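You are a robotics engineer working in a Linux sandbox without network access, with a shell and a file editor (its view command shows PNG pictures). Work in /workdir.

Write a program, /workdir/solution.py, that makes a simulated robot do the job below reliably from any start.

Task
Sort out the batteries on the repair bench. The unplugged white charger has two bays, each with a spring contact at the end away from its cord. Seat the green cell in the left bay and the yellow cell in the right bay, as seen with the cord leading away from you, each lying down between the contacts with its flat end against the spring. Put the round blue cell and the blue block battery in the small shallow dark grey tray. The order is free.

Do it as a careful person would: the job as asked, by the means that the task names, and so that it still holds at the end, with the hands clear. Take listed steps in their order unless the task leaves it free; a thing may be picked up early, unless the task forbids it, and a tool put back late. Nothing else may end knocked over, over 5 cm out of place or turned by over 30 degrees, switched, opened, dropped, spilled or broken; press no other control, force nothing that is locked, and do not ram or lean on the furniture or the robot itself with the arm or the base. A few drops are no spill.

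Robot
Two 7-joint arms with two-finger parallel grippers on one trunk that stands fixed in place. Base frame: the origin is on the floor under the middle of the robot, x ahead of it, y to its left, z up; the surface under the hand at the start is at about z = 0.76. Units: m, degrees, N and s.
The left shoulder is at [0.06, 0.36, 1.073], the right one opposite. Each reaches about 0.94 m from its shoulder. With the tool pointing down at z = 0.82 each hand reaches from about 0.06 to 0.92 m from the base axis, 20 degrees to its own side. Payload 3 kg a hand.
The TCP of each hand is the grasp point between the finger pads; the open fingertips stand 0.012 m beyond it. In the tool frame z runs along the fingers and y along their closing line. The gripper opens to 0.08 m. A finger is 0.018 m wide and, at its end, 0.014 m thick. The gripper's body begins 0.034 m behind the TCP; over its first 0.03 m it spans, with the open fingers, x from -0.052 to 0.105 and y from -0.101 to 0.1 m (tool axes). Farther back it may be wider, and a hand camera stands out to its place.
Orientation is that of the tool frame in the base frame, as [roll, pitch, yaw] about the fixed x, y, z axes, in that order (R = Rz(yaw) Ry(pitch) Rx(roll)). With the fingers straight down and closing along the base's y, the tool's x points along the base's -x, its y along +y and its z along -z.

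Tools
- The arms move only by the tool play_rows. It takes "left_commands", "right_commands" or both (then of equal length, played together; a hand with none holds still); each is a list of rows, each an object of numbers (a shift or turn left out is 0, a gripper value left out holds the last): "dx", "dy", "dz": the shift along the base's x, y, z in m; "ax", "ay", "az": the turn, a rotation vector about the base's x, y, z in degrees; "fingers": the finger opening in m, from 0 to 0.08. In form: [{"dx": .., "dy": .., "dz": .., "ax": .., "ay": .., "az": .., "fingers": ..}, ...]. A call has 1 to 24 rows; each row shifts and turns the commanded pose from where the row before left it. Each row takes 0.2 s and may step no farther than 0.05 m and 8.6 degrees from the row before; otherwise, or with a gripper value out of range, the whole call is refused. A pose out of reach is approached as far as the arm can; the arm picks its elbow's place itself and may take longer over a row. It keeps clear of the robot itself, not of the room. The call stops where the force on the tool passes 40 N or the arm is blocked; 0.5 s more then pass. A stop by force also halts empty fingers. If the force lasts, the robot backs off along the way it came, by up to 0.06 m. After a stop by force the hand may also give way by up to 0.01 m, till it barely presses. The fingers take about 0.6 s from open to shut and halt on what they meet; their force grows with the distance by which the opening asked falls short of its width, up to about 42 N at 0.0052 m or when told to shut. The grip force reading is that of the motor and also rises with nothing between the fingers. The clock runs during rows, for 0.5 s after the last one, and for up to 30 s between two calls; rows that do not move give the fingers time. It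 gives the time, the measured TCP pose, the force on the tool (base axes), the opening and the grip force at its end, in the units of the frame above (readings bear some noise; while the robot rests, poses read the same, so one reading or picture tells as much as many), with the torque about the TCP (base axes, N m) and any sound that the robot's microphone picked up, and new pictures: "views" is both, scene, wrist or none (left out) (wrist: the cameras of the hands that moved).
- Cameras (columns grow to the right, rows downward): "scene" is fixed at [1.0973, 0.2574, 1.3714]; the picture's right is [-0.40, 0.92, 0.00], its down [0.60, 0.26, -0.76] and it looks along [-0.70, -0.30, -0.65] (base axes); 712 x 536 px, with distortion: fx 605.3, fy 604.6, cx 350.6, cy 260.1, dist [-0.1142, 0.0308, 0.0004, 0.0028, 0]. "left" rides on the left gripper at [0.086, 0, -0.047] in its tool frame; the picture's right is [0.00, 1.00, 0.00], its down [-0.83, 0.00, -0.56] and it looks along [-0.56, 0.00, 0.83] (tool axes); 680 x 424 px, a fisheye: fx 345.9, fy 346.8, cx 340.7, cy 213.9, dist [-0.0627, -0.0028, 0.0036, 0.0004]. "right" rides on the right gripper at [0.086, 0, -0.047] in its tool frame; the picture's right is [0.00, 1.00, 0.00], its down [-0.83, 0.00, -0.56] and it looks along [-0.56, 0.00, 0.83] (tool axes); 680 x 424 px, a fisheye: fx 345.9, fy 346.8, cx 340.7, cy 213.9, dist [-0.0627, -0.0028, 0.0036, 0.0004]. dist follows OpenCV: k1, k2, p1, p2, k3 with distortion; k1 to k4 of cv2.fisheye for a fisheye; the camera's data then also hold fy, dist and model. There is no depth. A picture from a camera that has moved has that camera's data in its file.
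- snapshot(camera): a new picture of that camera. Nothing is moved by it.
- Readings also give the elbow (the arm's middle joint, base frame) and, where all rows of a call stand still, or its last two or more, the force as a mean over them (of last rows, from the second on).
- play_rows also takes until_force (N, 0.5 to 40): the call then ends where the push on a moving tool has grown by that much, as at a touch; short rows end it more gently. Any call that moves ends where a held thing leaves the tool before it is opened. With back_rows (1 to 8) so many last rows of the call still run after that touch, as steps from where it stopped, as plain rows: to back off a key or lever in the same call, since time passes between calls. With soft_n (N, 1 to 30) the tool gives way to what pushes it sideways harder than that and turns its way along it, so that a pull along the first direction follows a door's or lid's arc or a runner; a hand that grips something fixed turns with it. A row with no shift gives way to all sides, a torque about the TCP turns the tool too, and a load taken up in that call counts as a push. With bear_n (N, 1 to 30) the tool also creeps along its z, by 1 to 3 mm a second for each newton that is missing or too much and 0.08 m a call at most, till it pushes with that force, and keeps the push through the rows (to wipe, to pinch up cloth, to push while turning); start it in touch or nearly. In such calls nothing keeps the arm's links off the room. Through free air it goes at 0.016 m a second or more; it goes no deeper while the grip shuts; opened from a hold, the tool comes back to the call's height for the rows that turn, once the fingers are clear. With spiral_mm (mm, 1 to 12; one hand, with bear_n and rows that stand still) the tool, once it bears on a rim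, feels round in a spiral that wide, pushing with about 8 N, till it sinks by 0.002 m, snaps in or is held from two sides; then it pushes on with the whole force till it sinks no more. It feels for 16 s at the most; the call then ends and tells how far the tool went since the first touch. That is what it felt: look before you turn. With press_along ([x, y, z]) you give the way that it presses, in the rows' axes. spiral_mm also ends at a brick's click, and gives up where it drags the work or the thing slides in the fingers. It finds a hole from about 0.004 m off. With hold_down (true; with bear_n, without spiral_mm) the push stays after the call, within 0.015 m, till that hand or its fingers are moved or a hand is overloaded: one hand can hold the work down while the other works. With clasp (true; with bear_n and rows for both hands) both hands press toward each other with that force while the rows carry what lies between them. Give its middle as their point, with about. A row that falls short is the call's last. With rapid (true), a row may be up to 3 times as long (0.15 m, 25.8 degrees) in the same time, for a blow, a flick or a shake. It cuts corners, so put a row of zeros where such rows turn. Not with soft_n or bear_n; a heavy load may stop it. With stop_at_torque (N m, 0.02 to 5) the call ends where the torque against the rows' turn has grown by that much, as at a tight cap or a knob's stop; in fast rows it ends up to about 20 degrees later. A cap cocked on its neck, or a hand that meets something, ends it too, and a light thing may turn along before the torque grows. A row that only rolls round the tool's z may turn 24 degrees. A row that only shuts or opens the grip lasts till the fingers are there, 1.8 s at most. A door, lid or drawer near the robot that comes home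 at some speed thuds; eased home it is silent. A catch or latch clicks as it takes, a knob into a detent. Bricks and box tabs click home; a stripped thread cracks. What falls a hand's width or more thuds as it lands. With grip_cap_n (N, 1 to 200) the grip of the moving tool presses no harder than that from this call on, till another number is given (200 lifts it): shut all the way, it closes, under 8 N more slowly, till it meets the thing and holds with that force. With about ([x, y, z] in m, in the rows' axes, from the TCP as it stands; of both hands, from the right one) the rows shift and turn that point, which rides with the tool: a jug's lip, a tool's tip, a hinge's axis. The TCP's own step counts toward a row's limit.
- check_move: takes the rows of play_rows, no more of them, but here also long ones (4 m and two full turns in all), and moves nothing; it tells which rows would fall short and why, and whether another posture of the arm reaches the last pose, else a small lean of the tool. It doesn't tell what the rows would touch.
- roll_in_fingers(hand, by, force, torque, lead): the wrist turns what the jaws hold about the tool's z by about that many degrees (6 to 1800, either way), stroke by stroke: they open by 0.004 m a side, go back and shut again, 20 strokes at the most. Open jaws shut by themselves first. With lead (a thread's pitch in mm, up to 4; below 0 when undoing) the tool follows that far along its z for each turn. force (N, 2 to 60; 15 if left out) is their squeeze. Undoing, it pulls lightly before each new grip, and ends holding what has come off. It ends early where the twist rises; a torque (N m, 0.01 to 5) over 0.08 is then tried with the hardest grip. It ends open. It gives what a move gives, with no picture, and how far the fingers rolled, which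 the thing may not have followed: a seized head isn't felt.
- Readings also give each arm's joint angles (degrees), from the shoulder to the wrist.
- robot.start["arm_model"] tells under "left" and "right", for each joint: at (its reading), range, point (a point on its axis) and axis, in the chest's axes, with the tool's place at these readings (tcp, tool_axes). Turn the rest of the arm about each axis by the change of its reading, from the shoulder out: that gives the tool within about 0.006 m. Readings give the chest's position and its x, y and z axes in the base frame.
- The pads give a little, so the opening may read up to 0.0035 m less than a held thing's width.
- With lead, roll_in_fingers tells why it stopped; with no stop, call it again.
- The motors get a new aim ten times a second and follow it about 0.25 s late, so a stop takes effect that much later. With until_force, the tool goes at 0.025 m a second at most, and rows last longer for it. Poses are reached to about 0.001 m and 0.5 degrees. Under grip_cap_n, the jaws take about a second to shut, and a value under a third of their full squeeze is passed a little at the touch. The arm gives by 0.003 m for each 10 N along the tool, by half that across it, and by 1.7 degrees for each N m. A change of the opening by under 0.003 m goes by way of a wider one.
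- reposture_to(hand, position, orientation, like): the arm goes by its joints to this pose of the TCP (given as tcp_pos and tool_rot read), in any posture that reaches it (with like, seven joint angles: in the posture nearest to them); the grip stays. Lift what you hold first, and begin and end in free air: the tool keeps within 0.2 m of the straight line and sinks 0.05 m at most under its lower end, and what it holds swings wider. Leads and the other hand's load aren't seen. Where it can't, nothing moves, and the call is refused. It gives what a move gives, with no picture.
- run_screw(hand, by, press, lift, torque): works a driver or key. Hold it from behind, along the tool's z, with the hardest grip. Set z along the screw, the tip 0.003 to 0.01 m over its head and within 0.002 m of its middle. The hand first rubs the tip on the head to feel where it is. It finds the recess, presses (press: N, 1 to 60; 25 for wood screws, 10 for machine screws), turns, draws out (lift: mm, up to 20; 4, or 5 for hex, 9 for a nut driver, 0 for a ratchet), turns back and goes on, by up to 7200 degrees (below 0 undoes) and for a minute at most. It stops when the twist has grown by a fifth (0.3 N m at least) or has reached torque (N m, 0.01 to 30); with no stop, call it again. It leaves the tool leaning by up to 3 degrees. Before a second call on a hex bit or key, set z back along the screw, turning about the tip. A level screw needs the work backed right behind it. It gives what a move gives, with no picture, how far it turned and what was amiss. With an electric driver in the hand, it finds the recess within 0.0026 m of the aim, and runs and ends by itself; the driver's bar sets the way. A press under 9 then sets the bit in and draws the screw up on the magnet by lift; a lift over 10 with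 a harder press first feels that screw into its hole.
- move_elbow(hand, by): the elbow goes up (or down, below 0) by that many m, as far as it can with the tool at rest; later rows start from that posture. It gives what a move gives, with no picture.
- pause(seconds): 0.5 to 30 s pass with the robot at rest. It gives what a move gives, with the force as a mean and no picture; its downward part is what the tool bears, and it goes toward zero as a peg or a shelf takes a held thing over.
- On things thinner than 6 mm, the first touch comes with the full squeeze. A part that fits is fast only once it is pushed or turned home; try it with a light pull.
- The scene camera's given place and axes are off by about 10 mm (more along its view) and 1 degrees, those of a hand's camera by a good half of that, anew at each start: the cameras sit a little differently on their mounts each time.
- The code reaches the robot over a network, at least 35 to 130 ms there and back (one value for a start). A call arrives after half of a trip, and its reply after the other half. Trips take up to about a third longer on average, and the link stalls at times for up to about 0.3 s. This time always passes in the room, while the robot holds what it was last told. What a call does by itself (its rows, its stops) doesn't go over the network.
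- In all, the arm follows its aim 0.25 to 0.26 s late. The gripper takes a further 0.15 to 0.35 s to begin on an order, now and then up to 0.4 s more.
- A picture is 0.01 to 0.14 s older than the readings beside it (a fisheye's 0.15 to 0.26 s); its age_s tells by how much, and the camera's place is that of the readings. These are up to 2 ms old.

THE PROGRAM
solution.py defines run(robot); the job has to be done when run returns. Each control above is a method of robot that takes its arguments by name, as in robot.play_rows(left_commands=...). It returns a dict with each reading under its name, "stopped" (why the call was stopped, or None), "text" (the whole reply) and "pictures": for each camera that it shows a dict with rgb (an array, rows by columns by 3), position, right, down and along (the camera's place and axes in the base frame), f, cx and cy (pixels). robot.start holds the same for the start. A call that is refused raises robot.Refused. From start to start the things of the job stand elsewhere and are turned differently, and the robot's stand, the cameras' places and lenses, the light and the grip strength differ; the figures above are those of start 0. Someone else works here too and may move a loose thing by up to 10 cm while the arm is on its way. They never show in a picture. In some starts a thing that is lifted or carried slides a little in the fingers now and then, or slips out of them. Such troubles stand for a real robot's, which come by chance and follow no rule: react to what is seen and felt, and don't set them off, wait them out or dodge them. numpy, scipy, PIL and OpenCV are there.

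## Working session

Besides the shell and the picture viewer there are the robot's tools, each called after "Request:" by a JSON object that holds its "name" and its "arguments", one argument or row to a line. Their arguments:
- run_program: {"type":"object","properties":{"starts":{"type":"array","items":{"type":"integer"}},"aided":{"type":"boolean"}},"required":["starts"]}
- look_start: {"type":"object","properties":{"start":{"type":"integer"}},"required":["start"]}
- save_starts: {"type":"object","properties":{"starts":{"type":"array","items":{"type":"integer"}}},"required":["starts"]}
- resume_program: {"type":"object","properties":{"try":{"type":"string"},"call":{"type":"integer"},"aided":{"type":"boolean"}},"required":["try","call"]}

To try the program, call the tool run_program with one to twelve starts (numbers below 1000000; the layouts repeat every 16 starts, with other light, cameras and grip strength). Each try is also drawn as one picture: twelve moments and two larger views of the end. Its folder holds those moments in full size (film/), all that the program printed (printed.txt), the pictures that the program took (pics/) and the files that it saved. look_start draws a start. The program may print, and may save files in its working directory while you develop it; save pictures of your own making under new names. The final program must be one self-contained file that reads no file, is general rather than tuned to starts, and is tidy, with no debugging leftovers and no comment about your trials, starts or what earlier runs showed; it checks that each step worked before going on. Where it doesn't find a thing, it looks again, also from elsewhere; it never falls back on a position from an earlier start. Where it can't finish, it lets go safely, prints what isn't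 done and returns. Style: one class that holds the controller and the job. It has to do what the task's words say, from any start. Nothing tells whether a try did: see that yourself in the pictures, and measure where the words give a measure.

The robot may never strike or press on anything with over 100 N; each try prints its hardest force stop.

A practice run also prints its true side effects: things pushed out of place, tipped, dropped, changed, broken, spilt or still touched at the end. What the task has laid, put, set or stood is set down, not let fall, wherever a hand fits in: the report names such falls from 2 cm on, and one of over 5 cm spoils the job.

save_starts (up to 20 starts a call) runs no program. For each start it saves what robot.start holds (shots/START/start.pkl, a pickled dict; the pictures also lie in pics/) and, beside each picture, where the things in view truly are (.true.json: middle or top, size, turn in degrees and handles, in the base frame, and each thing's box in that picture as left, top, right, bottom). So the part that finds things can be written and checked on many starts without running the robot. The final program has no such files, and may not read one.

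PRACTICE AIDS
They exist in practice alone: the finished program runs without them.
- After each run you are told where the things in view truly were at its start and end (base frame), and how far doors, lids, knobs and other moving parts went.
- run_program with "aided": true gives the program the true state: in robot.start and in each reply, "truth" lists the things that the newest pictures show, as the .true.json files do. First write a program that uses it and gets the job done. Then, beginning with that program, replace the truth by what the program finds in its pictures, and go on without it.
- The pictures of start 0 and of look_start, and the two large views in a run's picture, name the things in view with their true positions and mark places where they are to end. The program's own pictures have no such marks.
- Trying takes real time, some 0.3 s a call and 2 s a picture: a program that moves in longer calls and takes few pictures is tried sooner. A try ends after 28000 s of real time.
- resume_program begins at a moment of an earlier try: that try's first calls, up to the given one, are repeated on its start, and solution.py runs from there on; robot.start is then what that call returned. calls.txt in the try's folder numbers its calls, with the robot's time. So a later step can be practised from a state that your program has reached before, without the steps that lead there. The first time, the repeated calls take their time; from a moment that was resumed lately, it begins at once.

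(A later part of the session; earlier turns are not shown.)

View /workdir/v/sc1.png

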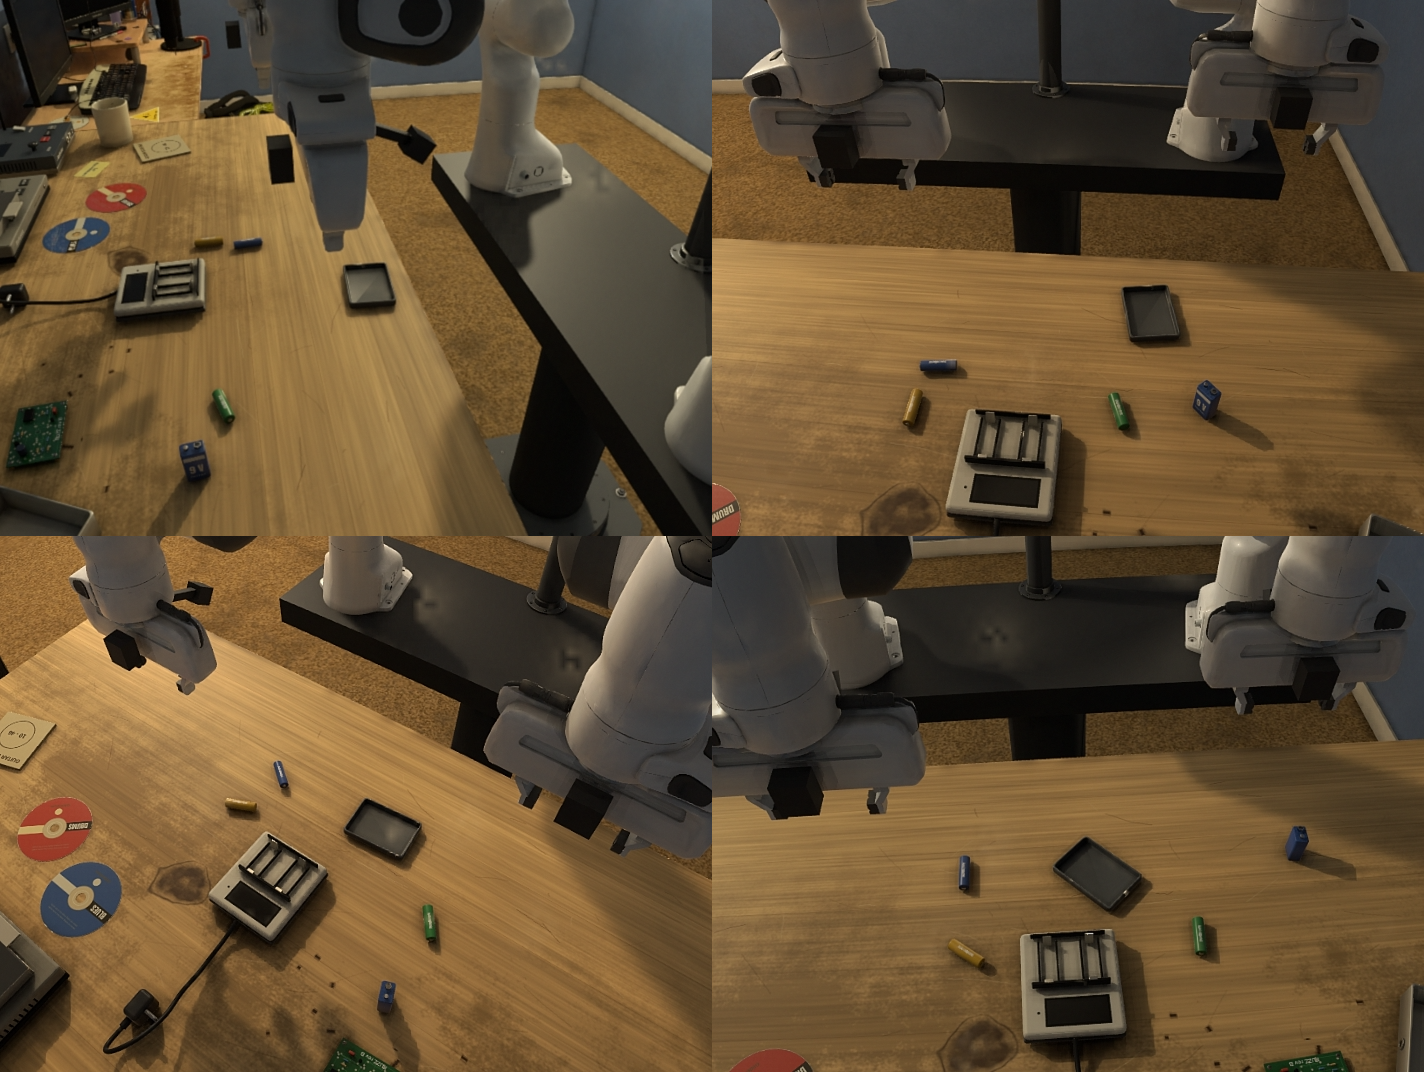

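View /workdir/v/sc2.png

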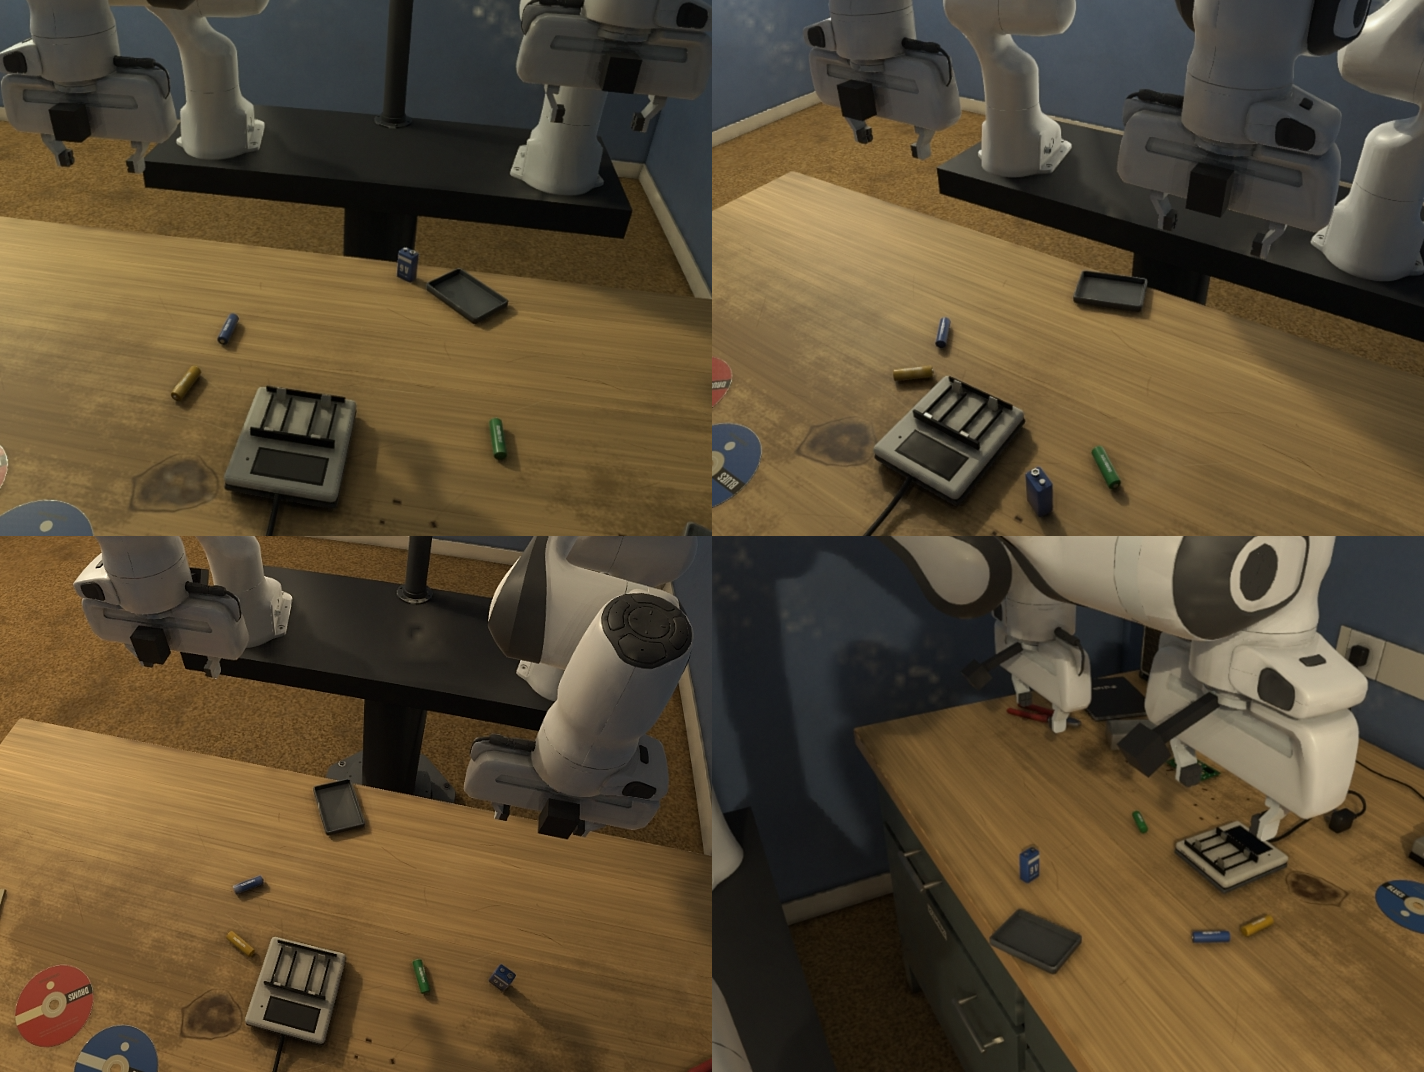

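View /workdir/v/sc3.png

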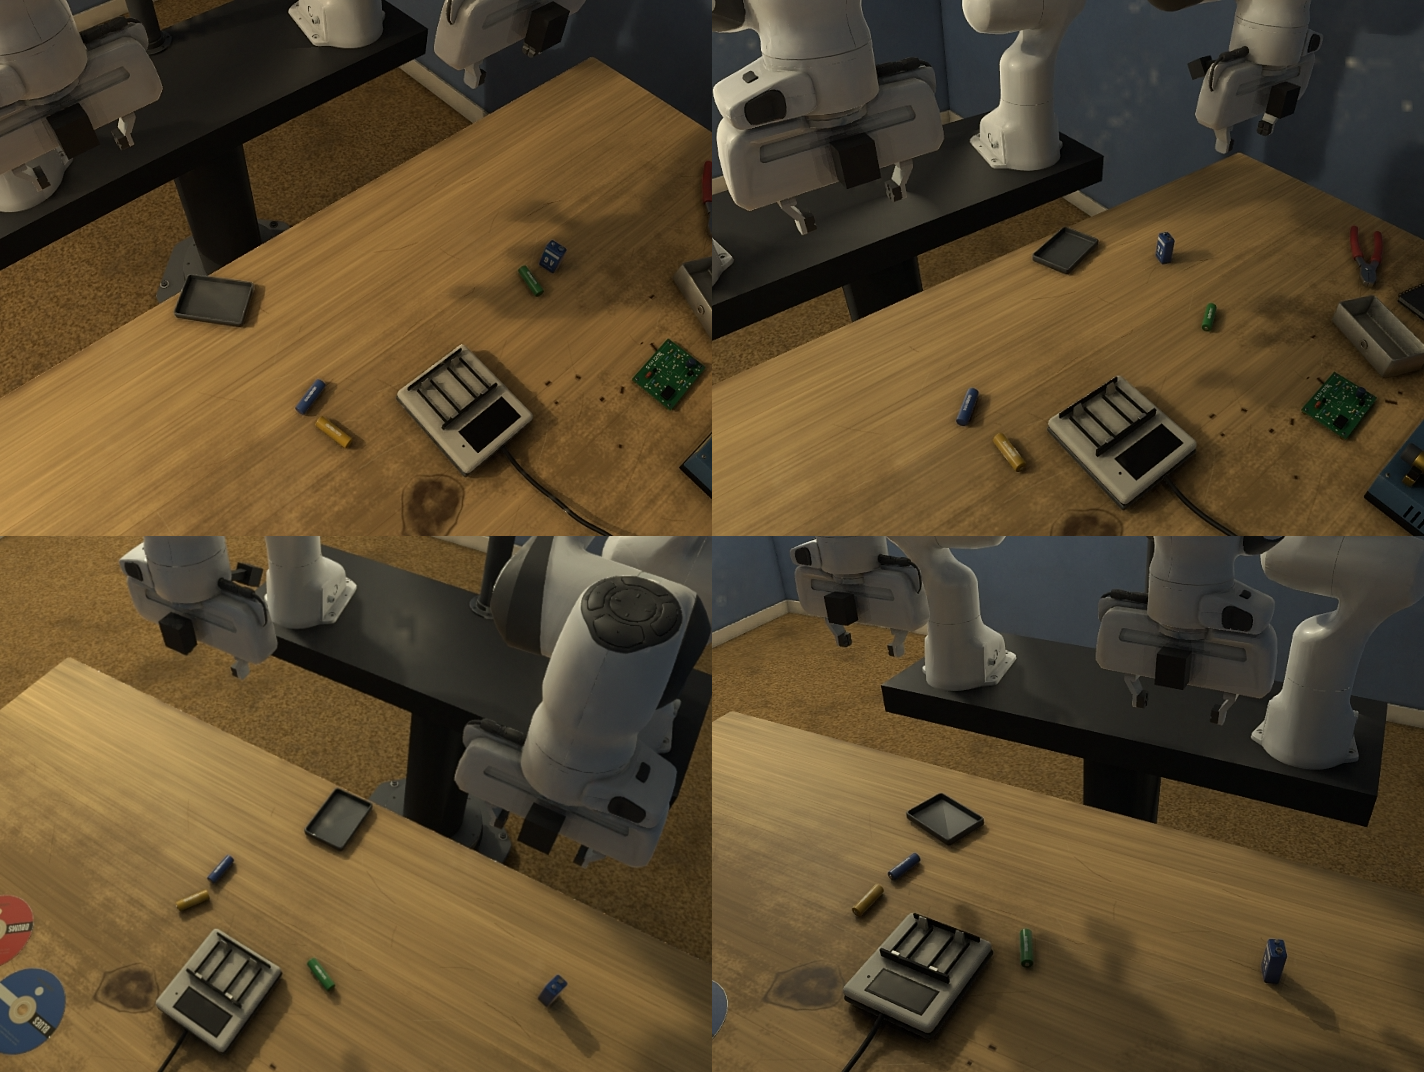

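```bash
cd /workdir && cat > base.py <<'E'
import numpy as np, pickle, time
from scipy.spatial.transform import Rotation as Rot

def down(yaw=0.0, pitch=0.0):
    """tool x points along yaw+180; pitch>0 lowers the tool's +x end"""
    R0 = np.diag([-1.0, 1.0, -1.0])
    return Rot.from_euler('z', yaw, degrees=True).as_matrix() @ R0 @ Rot.from_euler('y', -pitch, degrees=True).as_matrix()

class B:
    def __init__(s, robot):
        s.r = robot; s.last = robot.start; s.cmd = {}; s.log = []
        s.truth = robot.start.get('truth')
        for h in ('left', 'right'): s.cmd[h] = s.pose(h)
    def pose(s, h):
        return np.array(s.last[h + '_tcp_pos'], float), Rot.from_euler('xyz', s.last[h + '_tool_rot'], degrees=True).as_matrix()
    def rows(s, h, p, R, step=0.04, turn=8.0, fingers=None):
        p0, R0 = s.cmd[h]
        d = np.array(p) - p0; rv = Rot.from_matrix(R @ R0.T).as_rotvec(degrees=True)
        n = int(max(1, np.ceil(np.linalg.norm(d) / step), np.ceil(np.linalg.norm(rv) / turn)))
        row = dict(zip(('dx', 'dy', 'dz', 'ax', 'ay', 'az'), map(float, np.r_[d, rv] / n)))
        if fingers is not None: row['fingers'] = fingers
        s.cmd[h] = (np.array(p, float), R)
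        return [dict(row) for _ in range(n)]
    def play(s, h, rows, **k):
        for i in range(0, len(rows), 24):
            s.last = s.r.play_rows(**{h + '_commands': rows[i:i + 24]}, **k)
            if s.last['stopped']:
                print('STOP', s.last['stopped']); s.cmd[h] = s.pose(h); break
        return s.last
    def move(s, h, p, R=None, step=0.04, turn=8.0, fingers=None, still=0, **k):
        if R is None: R = s.cmd[h][1]
        return s.play(h, s.rows(h, p, R, step, turn, fingers) + [{}] * still, **k)
    def grip(s, h, w, **k):
        return s.play(h, [{'fingers': w}], **k)
    def show(s, h, tag=''):
        l = s.last
        print(tag, 't', l['time'], 'cmd', np.round(s.cmd[h][0], 4), 'pos', l[h + '_tcp_pos'], l[h + '_tool_rot'], 'F', l[h + '_ft_force'], 'T', l[h + '_wrist_torque'], 'w', l[h + '_grip_width'], l[h + '_gripper_force'], 'q', l[h + '_joint angles'])
    def snap(s, cam, tag=''):
        o = s.r.snapshot(camera=cam)
        if o.get('truth'): s.truth = o['truth']
        s.log.append(dict(tag=tag, cam=cam, reply=o, last={k: v for k, v in s.last.items() if k != 'pictures'}))
        return o
    def save(s):
        pickle.dump(s.log, open('log.pkl', 'wb'))
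E
cat > e1.py <<'E'

def run(robot):
    b = B(robot)
    print(robot.start['truth'])
    h = 'right'
    b.move(h, [0.74, -0.075, 0.90], down()); b.show(h)
    o = b.snap(h); print({k: v for k, v in o.items() if k != 'pictures'})
    b.move(h, [0.78, -0.05, 0.83], down()); b.show(h); b.snap(h)
    b.move(h, [0.80, -0.075, 0.83], down(0, -25)); b.show(h); b.snap(h)
    b.move(h, [0.758, -0.05, 0.87], down(90)); b.show(h)
    b.move(h, [0.758, -0.05, 0.82], down(90)); b.show(h); b.snap(h)
    b.move(h, [0.758, -0.03, 0.82], down(90, 15)); b.show(h); b.snap(h)
    b.move(h, [0.735, -0.03, 0.82], down(90, 15)); b.show(h); b.snap(h)
    b.move(h, [0.785, -0.03, 0.82], down(90, 15)); b.show(h); b.snap(h)
    b.move(h, [0.758, -0.05, 0.87], down(90)); b.show(h)
    b.move(h, [0.73, -0.18, 0.87], down(0)); b.show(h); b.snap(h)
    b.move(h, [0.73, -0.18, 0.81], down(0)); b.show(h); b.snap(h)
    b.move(h, [0.71, -0.18, 0.776], down(0)); b.show(h); b.snap(h)
    b.grip(h, 0.0); b.show(h); b.snap(h)
    b.move(h, [0.71, -0.18, 0.85], down(0)); b.show(h); b.snap(h); b.snap('scene')
    b.move(h, [0.71, -0.18, 0.7765], down(0)); b.show(h)
    b.grip(h, 0.05); b.show(h)
    b.move(h, [0.71, -0.18, 0.85], down(0)); b.show(h)
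    b.move(h, [0.67, -0.15, 0.83], down(90)); b.show(h); b.snap(h)
    b.grip(h, 0.0); b.show(h); b.snap(h)
    b.move(h, [0.65, -0.25, 1.0], down(0), fingers=0.08); b.show(h)
    b.save()
E
cat base.py e1.py > solution.py
```

```text
(no output)
```

Request:
{"name": "run_program", "arguments": {
  "starts": [0],
  "aided": true
}}

```text
start 0: the program ran to its end; ended at 33 s after 35 calls; force stops 1, the hardest at 40 N; side effects: none; picture: runs/002_start0/film.png
truly, at the start (base frame, m): rechargeable cell middle [0.717, 0.187, 0.767], turned -129.0 degrees; left charger bay top [0.758, -0.025, 0.786], turned -90.0 degrees; rechargeable cell middle [0.71, -0.18, 0.767], turned -90.0 degrees; right charger bay top [0.758, -0.075, 0.786], turned -90.0 degrees; rechargeable cell middle [0.632, -0.185, 0.767], turned 111.0 degrees; cell tray top [0.477, 0.128, 0.764], turned -35.0 degrees; block battery middle [0.654, 0.119, 0.784], turned -179.0 degrees; right spring contact middle [0.733, -0.075, 0.793], slid to -0.0 (shut 0.0, open 0.005); cell tray middle [0.477, 0.128, 0.766], turned -35.0 degrees; left spring contact middle [0.733, -0.025, 0.793], slid to -0.0 (shut 0.0, open 0.005); battery charger middle [0.78, -0.05, 0.779], turned -90.0 degrees; lesson disc middle [0.895, -0.395, 0.761], turned -50.0 degrees; music disc middle [0.95, -0.265, 0.761], turned -90.0 degrees; tool drawer middle [0.58, 0.285, 0.623], slid to 0.0 (shut 0.0, open 0.32); lead drawer middle [0.58, -0.385, 0.623], slid to 0.0 (shut 0.0, open 0.32); pliers middle [0.774, 0.525, 0.768], turned -62.0 degrees
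truly, at the end (base frame, m): rechargeable cell middle [0.717, 0.187, 0.767], turned -129.0 degrees; left charger bay top [0.757, -0.026, 0.786], turned -91.0 degrees; rechargeable cell middle [0.712, -0.18, 0.767], turned -90.0 degrees; right charger bay top [0.757, -0.076, 0.786], turned -91.0 degrees; rechargeable cell middle [0.632, -0.185, 0.767], turned 111.0 degrees; cell tray top [0.477, 0.128, 0.764], turned -35.0 degrees; block battery middle [0.654, 0.119, 0.784], turned -179.0 degrees; right spring contact middle [0.731, -0.076, 0.793], slid to -0.0 (shut 0.0, open 0.005); cell tray middle [0.477, 0.128, 0.766], turned -35.0 degrees; left spring contact middle [0.732, -0.026, 0.793], slid to -0.0 (shut 0.0, open 0.005); battery charger middle [0.779, -0.051, 0.779], turned -91.0 degrees; lesson disc middle [0.895, -0.395, 0.761], turned -50.0 degrees; music disc middle [0.95, -0.265, 0.761], turned -90.0 degrees; tool drawer middle [0.58, 0.285, 0.623], slid to 0.0 (shut 0.0, open 0.32); lead drawer middle [0.58, -0.385, 0.623], slid to 0.0 (shut 0.0, open 0.32); pliers middle [0.774, 0.525, 0.768], turned -62.0 degrees
truly, parts that move: right spring contact slides from 0 (shut) to 5 (open) mm: -0 at the start, -0 to -0 on the way, -0 at the end; left spring contact slides from 0 (shut) to 5 (open) mm: -0 at the start, -0 to -0 on the way, -0 at the end; tool drawer slides from 0 (shut) to 320 (open) mm: 0 at the start, 0 to 0 on the way, 0 at the end; lead drawer slides from 0 (shut) to 320 (open) mm: 0 at the start, 0 to 0 on the way, 0 at the end; soldering station switch turns from -12 (shut) to 12 (open) degrees: -12 at the start, -12 to -12 on the way, -12 at the end
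.8201] [179.9, 33.9, -89.9] F [0.6, 0.1, 0.9] T [0.01, -0.03, 0.0] w 0.0801 0.1 q [-4.8, 67.0, 39.7, 70.8, -4.2, 41.0, -76.3]
 t 13.5 cmd [ 0.758 -0.05   0.87 ] pos [0.7432, -0.0324, 0.8705] [-179.9, 18.7, -90.3] F [-0.4, 0.4, 0.6] T [-0.01, 0.0, -0.03] w 0.0801 0.1 q [-1.0, 52.7, 32.0, 79.8, -10.0, 46.1, -64.7]
 t 16.4 cmd [ 0.73 -0.18  0.87] pos [0.7147, -0.1608, 0.8707] [179.7, 18.9, 179.7] F [-0.3, 0.3, -0.6] T [-0.03, 0.03, 0.0] w 0.0801 0.1 q [23.8, 32.5, -6.9, 110.4, -5.9, 19.3, 24.0]
 t 17.4 cmd [ 0.73 -0.18  0.81] pos [0.7152, -0.1605, 0.8103] [179.8, 18.9, -180.0] F [-0.5, -0.2, 0.7] T [-0.02, -0.05, 0.04] w 0.0801 0.0 q [23.7, 40.0, -7.0, 108.5, -5.9, 13.8, 24.6]
STOP stopped in row 1 (right hand): the force on the tool passed its limit at 40 N (the readings are from after the stop); the commanded pose is now the measured one
 t 18.5 cmd [ 0.6987 -0.1623  0.7878] pos [0.6987, -0.1623, 0.7878] [178.7, 19.5, 179.6] F [-0.1, -0.3, -0.7] T [0.01, -0.04, -0.01] w 0.0801 0.1 q [23.5, 41.0, -6.6, 111.8, -5.8, 8.6, 25.0]
 t 20.1 cmd [ 0.6987 -0.1623  0.7878] pos [0.6996, -0.1618, 0.789] [178.9, 19.6, 179.6] F [0.0, -0.1, 1.0] T [0.02, 0.03, 0.01] w 0.0 31.9 q [23.9, 41.0, -7.0, 111.7, -5.9, 8.8, 25.3]
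 t 21.3 cmd [ 0.71 -0.18  0.85] pos [0.7113, -0.18, 0.8507] [-179.7, -0.1, -180.0] F [0.2, 0.7, 0.2] T [0.02, 0.06, 0.02] w 0.0 32.6 q [15.0, 37.8, 0.6, 97.3, -0.9, 45.1, 16.0]
 t 22.4 cmd [ 0.71   -0.18    0.7765] pos [0.7123, -0.1793, 0.7857] [-179.8, 0.2, 180.0] F [-3.4, -0.2, 16.1] T [-0.01, 0.08, 0.01] w 0.0 32.1 q [15.1, 45.1, 0.5, 95.7, -1.0, 39.1, 16.2]
 t 24.5 cmd [ 0.71   -0.18    0.7765] pos [0.7124, -0.1794, 0.7861] [-179.7, 0.2, 180.0] F [0.5, 0.1, 0.3] T [-0.02, -0.02, 0.02] w 0.0503 0.1 q [15.1, 45.0, 0.5, 95.7, -1.0, 39.2, 16.2]
 t 25.5 cmd [ 0.71 -0.18  0.85] pos [0.7112, -0.18, 0.8496] [-179.7, 0.2, 180.0] F [-0.4, -0.2, -0.2] T [0.01, 0.02, -0.02] w 0.0503 0.0 q [15.0, 37.7, 0.6, 97.7, -0.9, 44.5, 16.1]
 t 28.4 cmd [ 0.67 -0.15  0.83] pos [0.6716, -0.1499, 0.8307] [-179.7, 0.3, -89.8] F [0.4, 0.2, 0.1] T [0.0, -0.01, -0.02] w 0.0503 0.1 q [2.1, 37.1, 18.0, 104.9, -16.5, 40.1, -60.9]
 t 30.0 cmd [ 0.67 -0.15  0.83] pos [0.6716, -0.1501, 0.8307] [-179.7, 0.3, -90.0] F [-0.2, 0.8, 0.6] T [0.01, 0.02, 0.01] w 0.0 32.0 q [2.0, 37.1, 18.0, 104.9, -16.4, 40.1, -60.8]
 t 33.0 cmd [ 0.65 -0.25  1.  ] pos [0.6503, -0.2491, 1.0013] [-180.0, 0.2, 179.6] F [0.1, 0.0, 0.1] T [-0.01, 0.03, 0.01] w 0.0794 0.0 q [5.5, 12.9, 5.4, 112.4, -1.5, 54.5, 12.0]
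```

```bash
cd /workdir/runs/002_start0 && ls . pics && cut -c1-2500 printed.txt | tail -n +2 | head -14; cat calls.txt | cut -c1-250 | head -20
```

```text
.:
calls.txt
film
film.png
log.pkl
pics
printed.txt
solution.py

pics:
000_left.json
000_left.png
000_right.json
000_right.png
000_scene.json
000_scene.png
002_right.json
002_right.png
004_right.json
004_right.png
007_right.json
007_right.png
010_right.json
010_right.png
012_right.json
012_right.png
015_right.json
015_right.png
017_right.json
017_right.png
021_right.json
021_right.png
023_right.json
023_right.png
025_right.json
025_right.png
027_right.json
027_right.png
029_right.json
029_right.png
030_scene.json
030_scene.png
036_right.json
036_right.png
038_right.json
038_right.png
 t 2.5 cmd [ 0.74  -0.075  0.9  ] pos [0.7413, -0.076, 0.9007] [-180.0, 0.0, 180.0] F [-1.3, 0.0, -0.1] T [-0.01, -0.01, 0.02] w 0.0801 0.0 q [17.7, 44.7, 6.8, 77.4, -5.6, 58.2, 25.5]
{'stopped': None, 'text': 'taken', 'taken': '', 'truth': [{'name': 'rechargeable cell', 'centre': [0.717, 0.187, 0.767], 'size': [0.014, 0.05, 0.014], 'yaw': -129.0, 'tilt': 0, 'foot_top_z': [0.76, 0.774]}, {'name': 'left charger bay', 'top': [0.758, -0.025, 0.786], 'size': [0.019, 0.054], 'yaw': -90.0}, {'name': 'rechargeable cell', 'centre': [0.71, -0.18, 0.767], 'size': [0.014, 0.05, 0.014], 'yaw': -90.0, 'tilt': 0, 'foot_top_z': [0.76, 0.774]}, {'name': 'right charger bay', 'top': [0.758, -0.075, 0.786], 'size': [0.019, 0.054], 'yaw': -90.0}, {'name': 'rechargeable cell', 'centre': [0.632, -0.185, 0.767], 'size': [0.014, 0.05, 0.014], 'yaw': 111.0, 'tilt': 0, 'foot_top_z': [0.76, 0.774]}, {'name': 'cell tray', 'top': [0.477, 0.128, 0.764], 'size': [0.094, 0.064], 'yaw': -35.0}, {'name': 'block battery', 'centre': [0.654, 0.119, 0.784], 'size': [0.026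, 0.018, 0.048], 'yaw': -179.0, 'tilt': 0, 'foot_top_z': [0.76, 0.808]}, {'name': 'right spring contact', 'centre': [0.733, -0.075, 0.793], 'moves': 'slides', 'axis': [-1.0, 0.0, 0.0], 'now': -0.0, 'shut_open': [0.0, 0.005]}, {'name': 'left spring contact', 'centre': [0.733, -0.025, 0.793], 'moves': 'slides', 'axis': [-1.0, 0.0, 0.0], 'now': -0.0, 'shut_open': [0.0, 0.005]}, {'name': 'battery charger', 'centre': [0.78, -0.05, 0.779], 'size': [0.115, 0.13, 0.038], 'yaw': -90.0, 'tilt': 0, 'foot_top_z': [0.76, 0.797]}, {'name': 'battery charger cord', 'centre': [0.979, -0.049, 0.784], 'corners': [[1.066, -0.054, 0.8], [0.847, -0.05, 0.778], [0.847, -0.05, 0.778], [1.065, -0.072, 0.781]], 'top_z': 0.805}, {'name': 'cell tray', 'centre': [0.477, 0.128, 0.766], 'size': [0.1, 0.07, 0.012], 'yaw': -35.0, 'tilt': 0, 'foot_top_z': [0.76, 0.772]}, {'name': 'battery charger plug', 'centre': [1.007, -0.063, 0.777], 'size': [0.034, 0.038, 0.043], 'yaw': 69.0, 'tilt': 90, 'foot_top_z': [0.76, 0.794]}, {'name': 'music disc', 'centre': [0.95, -0.265, 0.761], 'size': [0.12, 0.12, 0.001], 'yaw': -90.0, 'tilt': 0, 'foot_top_z': [0.76, 0.761]}, {'name': 'pedal circuit board', 'centre': [0.915, 0.2, 0.77], 'size': [0.09, 0.06, 0.02], 'yaw': -86.0, 'tilt': 0, 'foot_top_z': [0.76, 0.78]}, {'name': 'lesson disc', 'centre': [0.895, -0.395, 0.761], 'size': [0.12, 0.12, 0.001], 'yaw': -50.0, 'tilt': 0, 'foot_top_z': [0.76, 0.761]}]}
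 t 3.7 cmd [ 0.78 -0.05  0.83] pos [0.7804, -0.0506, 0.832] [-180.0, 0.0, 180.0] F [-1.1, 0.0, 1.4] T [0.0, -0.02, 0.0] w 0.0801 0.1 q [19.9, 62.7, 6.0, 55.3, -6.0, 62.3, 25.5]
 t 5.6 cmd [ 0.8   -0.075  0.83 ] pos [0.7841, -0.0561, 0.83] [-179.9, -6.0, 180.0] F [-0.8, 0.2, 0.1] T [0.04, 0.0, -0.01] w 0.0801 0.1 q [20.0, 74.2, 6.7, 33.2, -4.4, 78.3, 23.2]
 t 8.6 cmd [ 0.758 -0.05   0.87 ] pos [0.7418, -0.0307, 0.8703] [-180.0, 18.8, -90.0] F [-0.1, 0.1, 0.5] T [-0.03, 0.01, -0.01] w 0.0801 0.1 q [-0.9, 52.6, 32.0, 79.9, -9.8, 46.1, -65.0]
 t 9.5 cmd [ 0.758 -0.05   0.82 ] pos [0.7423, -0.0306, 0.8197] [-180.0, 18.9, -90.0] F [-1.6, 0.1, 0.8] T [-0.02, 0.01, -0.02] w 0.0801 0.0 q [0.4, 57.6, 30.4, 78.6, -10.8, 42.5, -65.8]
 t 10.5 cmd [ 0.758 -0.03   0.82 ] pos [0.7423, -0.0103, 0.8195] [-179.8, 33.8, -89.8] F [-0.3, 0.6, 0.8] T [-0.03, -0.03, 0.01] w 0.0801 0.1 q [-7.4, 62.9, 40.5, 80.7, -4.0, 35.6, -75.6]
 t 11.3 cmd [ 0.735 -0.03   0.82 ] pos [0.7194, -0.0119, 0.8193] [-179.8, 33.8, -90.0] F [-0.3, -1.1, 0.2] T [0.04, 0.05, -0.01] w 0.0801 0.1 q [-9.6, 59.8, 41.4, 88.2, -3.6, 31.5, -75.3]
 t 12.3 cmd [ 0.785 -0.03   0.82 ] pos [0.7697, -0.0115, 0.8201] [179.9, 33.9, -89.9] F [0.6, 0.1, 0.9] T [0.01, -0.03, 0.0] w 0.0801 0.1 q [-4.8, 67.0, 39.7, 70.8, -4.2, 41.0, -76.3]
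 t 13.5 cmd [ 0.758 -0.05   0.87 ] pos [0.7432, -0.0324, 0.8705] [-179.9, 18.7, -90.3] F [-0.4, 0.4, 0.6] T [-0.01, 0.0, -0.03] w 0.0801 0.1 q [-1.0, 52.7, 32.0, 79.8, -10.0, 46.1, -64.7]
 t 16.4 cmd [ 0.73 -0.18  0.87] pos [0.7147, -0.1608, 0.8707] [179.7, 18.9, 179.7] F [-0.3, 0.3, -0.6] T [-0.03, 0.03, 0.0] w 0.0801 0.1 q [23.8, 32.5, -6.9, 110.4, -5.9, 19.3, 24.0]
 t 17.4 cmd [ 0.73 -0.18  0.81] pos [0.7152, -0.1605, 0.8103] [179.8, 18.9, -180.0] F [-0.5, -0.2, 0.7] T [-0.02, -0.05, 0.04] w 0.0801 0.0 q [23.7, 40.0, -7.0, 108.5, -5.9, 13.8, 24.6]
STOP stopped in row 1 (right hand): the force on the tool passed its limit at 40 N (the readings are from after the stop); the commanded pose is now the measured one
 t 18.5 cmd [ 0.6987 -0.1623  0.7878] pos [0.6987, -0.1623, 0.7878] [178.7, 19.5, 179.6] F [-0.1, -0.3, -0.7] T [0.01, -0.04, -0.01] w 0.0801 0.1 q [23.5, 41.0, -6.6, 111.8, -5.8, 8.6, 25.0]
1 2.5 s play_rows
2 2.6 s snapshot
3 3.7 s play_rows
4 3.8 s snapshot
5 5.6 s play_rows
6 5.6 s snapshot
7 8.6 s play_rows
8 9.5 s play_rows
9 9.6 s snapshot
10 10.5 s play_rows
11 10.6 s snapshot
12 11.3 s play_rows
13 11.4 s snapshot
14 12.3 s play_rows
15 12.4 s snapshot
16 13.5 s play_rows
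17 16.4 s play_rows
18 16.5 s snapshot
19 17.4 s play_rows
20 17.5 s snapshot
```

View /workdir/runs/002_start0/film.png

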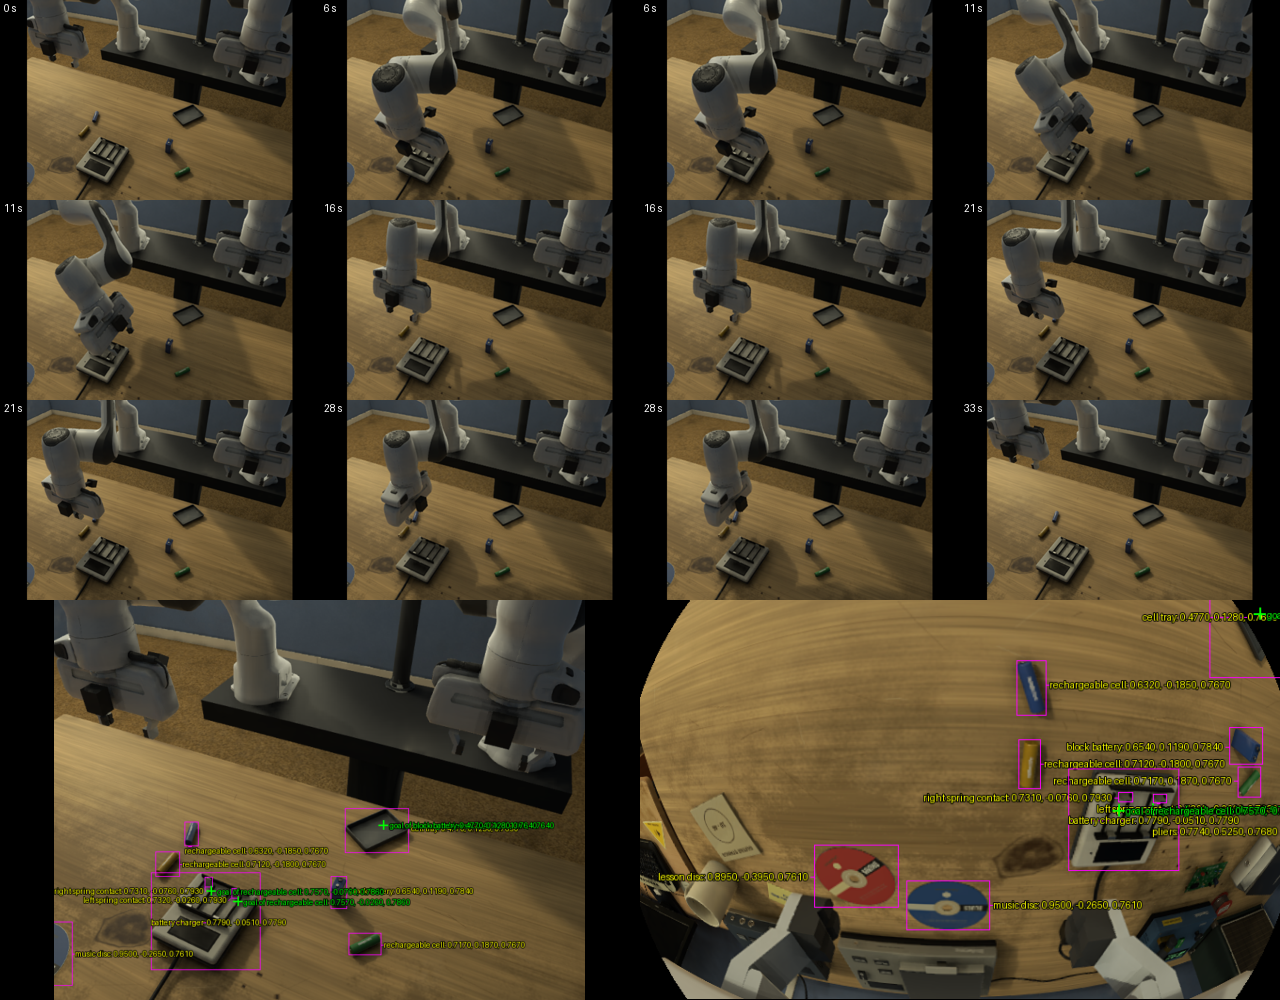

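```bash
cd /workdir && cat > mont.py <<'E'
import sys
from PIL import Image
out=sys.argv[1]; cols=int(sys.argv[2]); sc=float(sys.argv[3]); crop=None if sys.argv[4]=='-' else tuple(map(int,sys.argv[4].split(',')))
ims=[Image.open(f).convert('RGB') for f in sys.argv[5:]]
if crop: ims=[i.crop(crop) for i in ims]
ims=[i.resize((int(i.width*sc),int(i.height*sc)),Image.BICUBIC) for i in ims]
w=max(i.width for i in ims);h=max(i.height for i in ims)
M=Image.new('RGB',(w*cols,h*((len(ims)+cols-1)//cols)))
for k,i in enumerate(ims): M.paste(i,((k%cols)*w,(k//cols)*h))
M.save(out)
E
P=runs/002_start0/pics; python3 mont.py v/a.png 2 1 - $P/002_right.png $P/004_right.png $P/010_right.png $P/012_right.png $P/021_right.png $P/036_right.png; python3 -c "
import pickle
L=pickle.load(open('runs/002_start0/log.pkl','rb'))
print(L[2]['last']['text']); print(L[2]['last'].keys())"
```

```text
time: 5.6
left_tcp_pos: [0.5047, 0.2831, 1.0081]
left_tool_rot: [-180.0, 0.0, -180.0]
left_ft_force: [0.3, -0.7, -0.9]
left_wrist_torque: [0.0, 0.02, 0.01]
left_grip_width: 0.0798
left_gripper_force: 0.1
left_joint angles: [5.2, -11.8, 4.6, 141.9, 1.2, 49.9, 8.9]
left_elbow: [0.0747, 0.3513, 1.3989]
right_tcp_pos: [0.7841, -0.0561, 0.83]
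right_tool_rot: [-179.9, -6.0, 180.0]
right_ft_force: [-0.8, 0.2, 0.1]
right_wrist_torque: [0.04, 0.0, -0.01]
right_grip_width: 0.0801
right_gripper_force: 0.1
right_joint angles: [20.0, 74.2, 6.7, 33.2, -4.4, 78.3, 23.2]
right_elbow: [0.3645, -0.2373, 1.0805]
right hand out of reach, approached as far as the arm can: row 2 (row 2: the arm is stretched; short by 0.008 m and 6.0 degrees)
right joints allow a turn about the tool's z of: [100.0, -230.0]
chest position: [-0.0, -0.0, 1.0728]
chest axes: [[1.0, 0.0, 0.0], [0.0, 1.0, 0.0], [0.0, 0.0, 1.0]]
dict_keys(['stopped', 'text', 'time', 'left_tcp_pos', 'left_tool_rot', 'left_ft_force', 'left_wrist_torque', 'left_grip_width', 'left_gripper_force', 'left_joint angles', 'left_elbow', 'right_tcp_pos', 'right_tool_rot', 'right_ft_force', 'right_wrist_torque', 'right_grip_width', 'right_gripper_force', 'right_joint angles', 'right_elbow', 'right hand out of reach, approached as far as the arm can', "right joints allow a turn about the tool's z of", 'chest position', 'chest axes', 'truth'])
```

View /workdir/v/a.png

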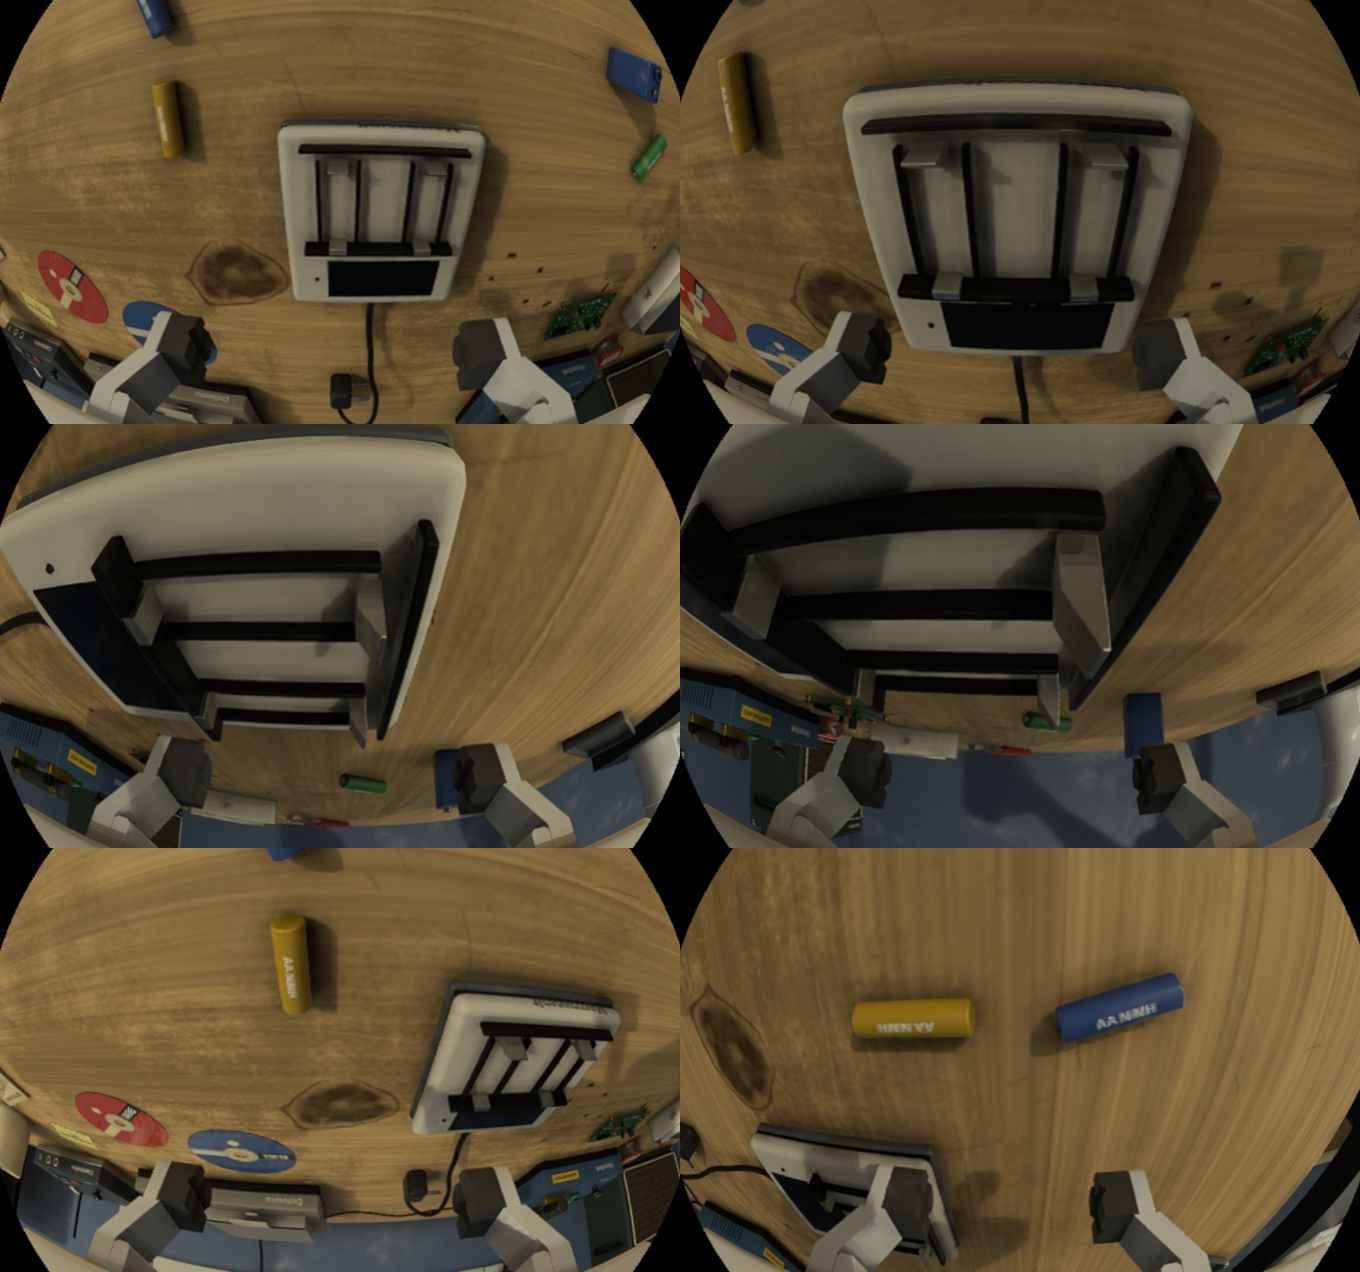

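```bash
cd /workdir && P=runs/002_start0/pics; python3 - <<'E'
from PIL import Image
P='runs/002_start0/pics/'
M=Image.new('RGB',(1440,900))
M.paste(Image.open(P+'036_right.png').crop((160,110,520,210)).resize((1440,400),Image.BICUBIC),(0,0))
M.paste(Image.open(P+'010_right.png').crop((330,335,400,385)).resize((560,400),Image.BICUBIC),(0,400))
M.paste(Image.open(P+'021_right.png').crop((250,60,330,180)).resize((320,480),Image.BICUBIC),(560,400))
M.paste(Image.open(P+'023_right.png').crop((140,0,420,240)).resize((560,480),Image.BICUBIC),(880,400))
M.save('v/a.png')
E
python3 mont.py v/b.png 2 1 - $P/015_right.png $P/017_right.png $P/025_right.png $P/029_right.png
```

```text
(no output)
```

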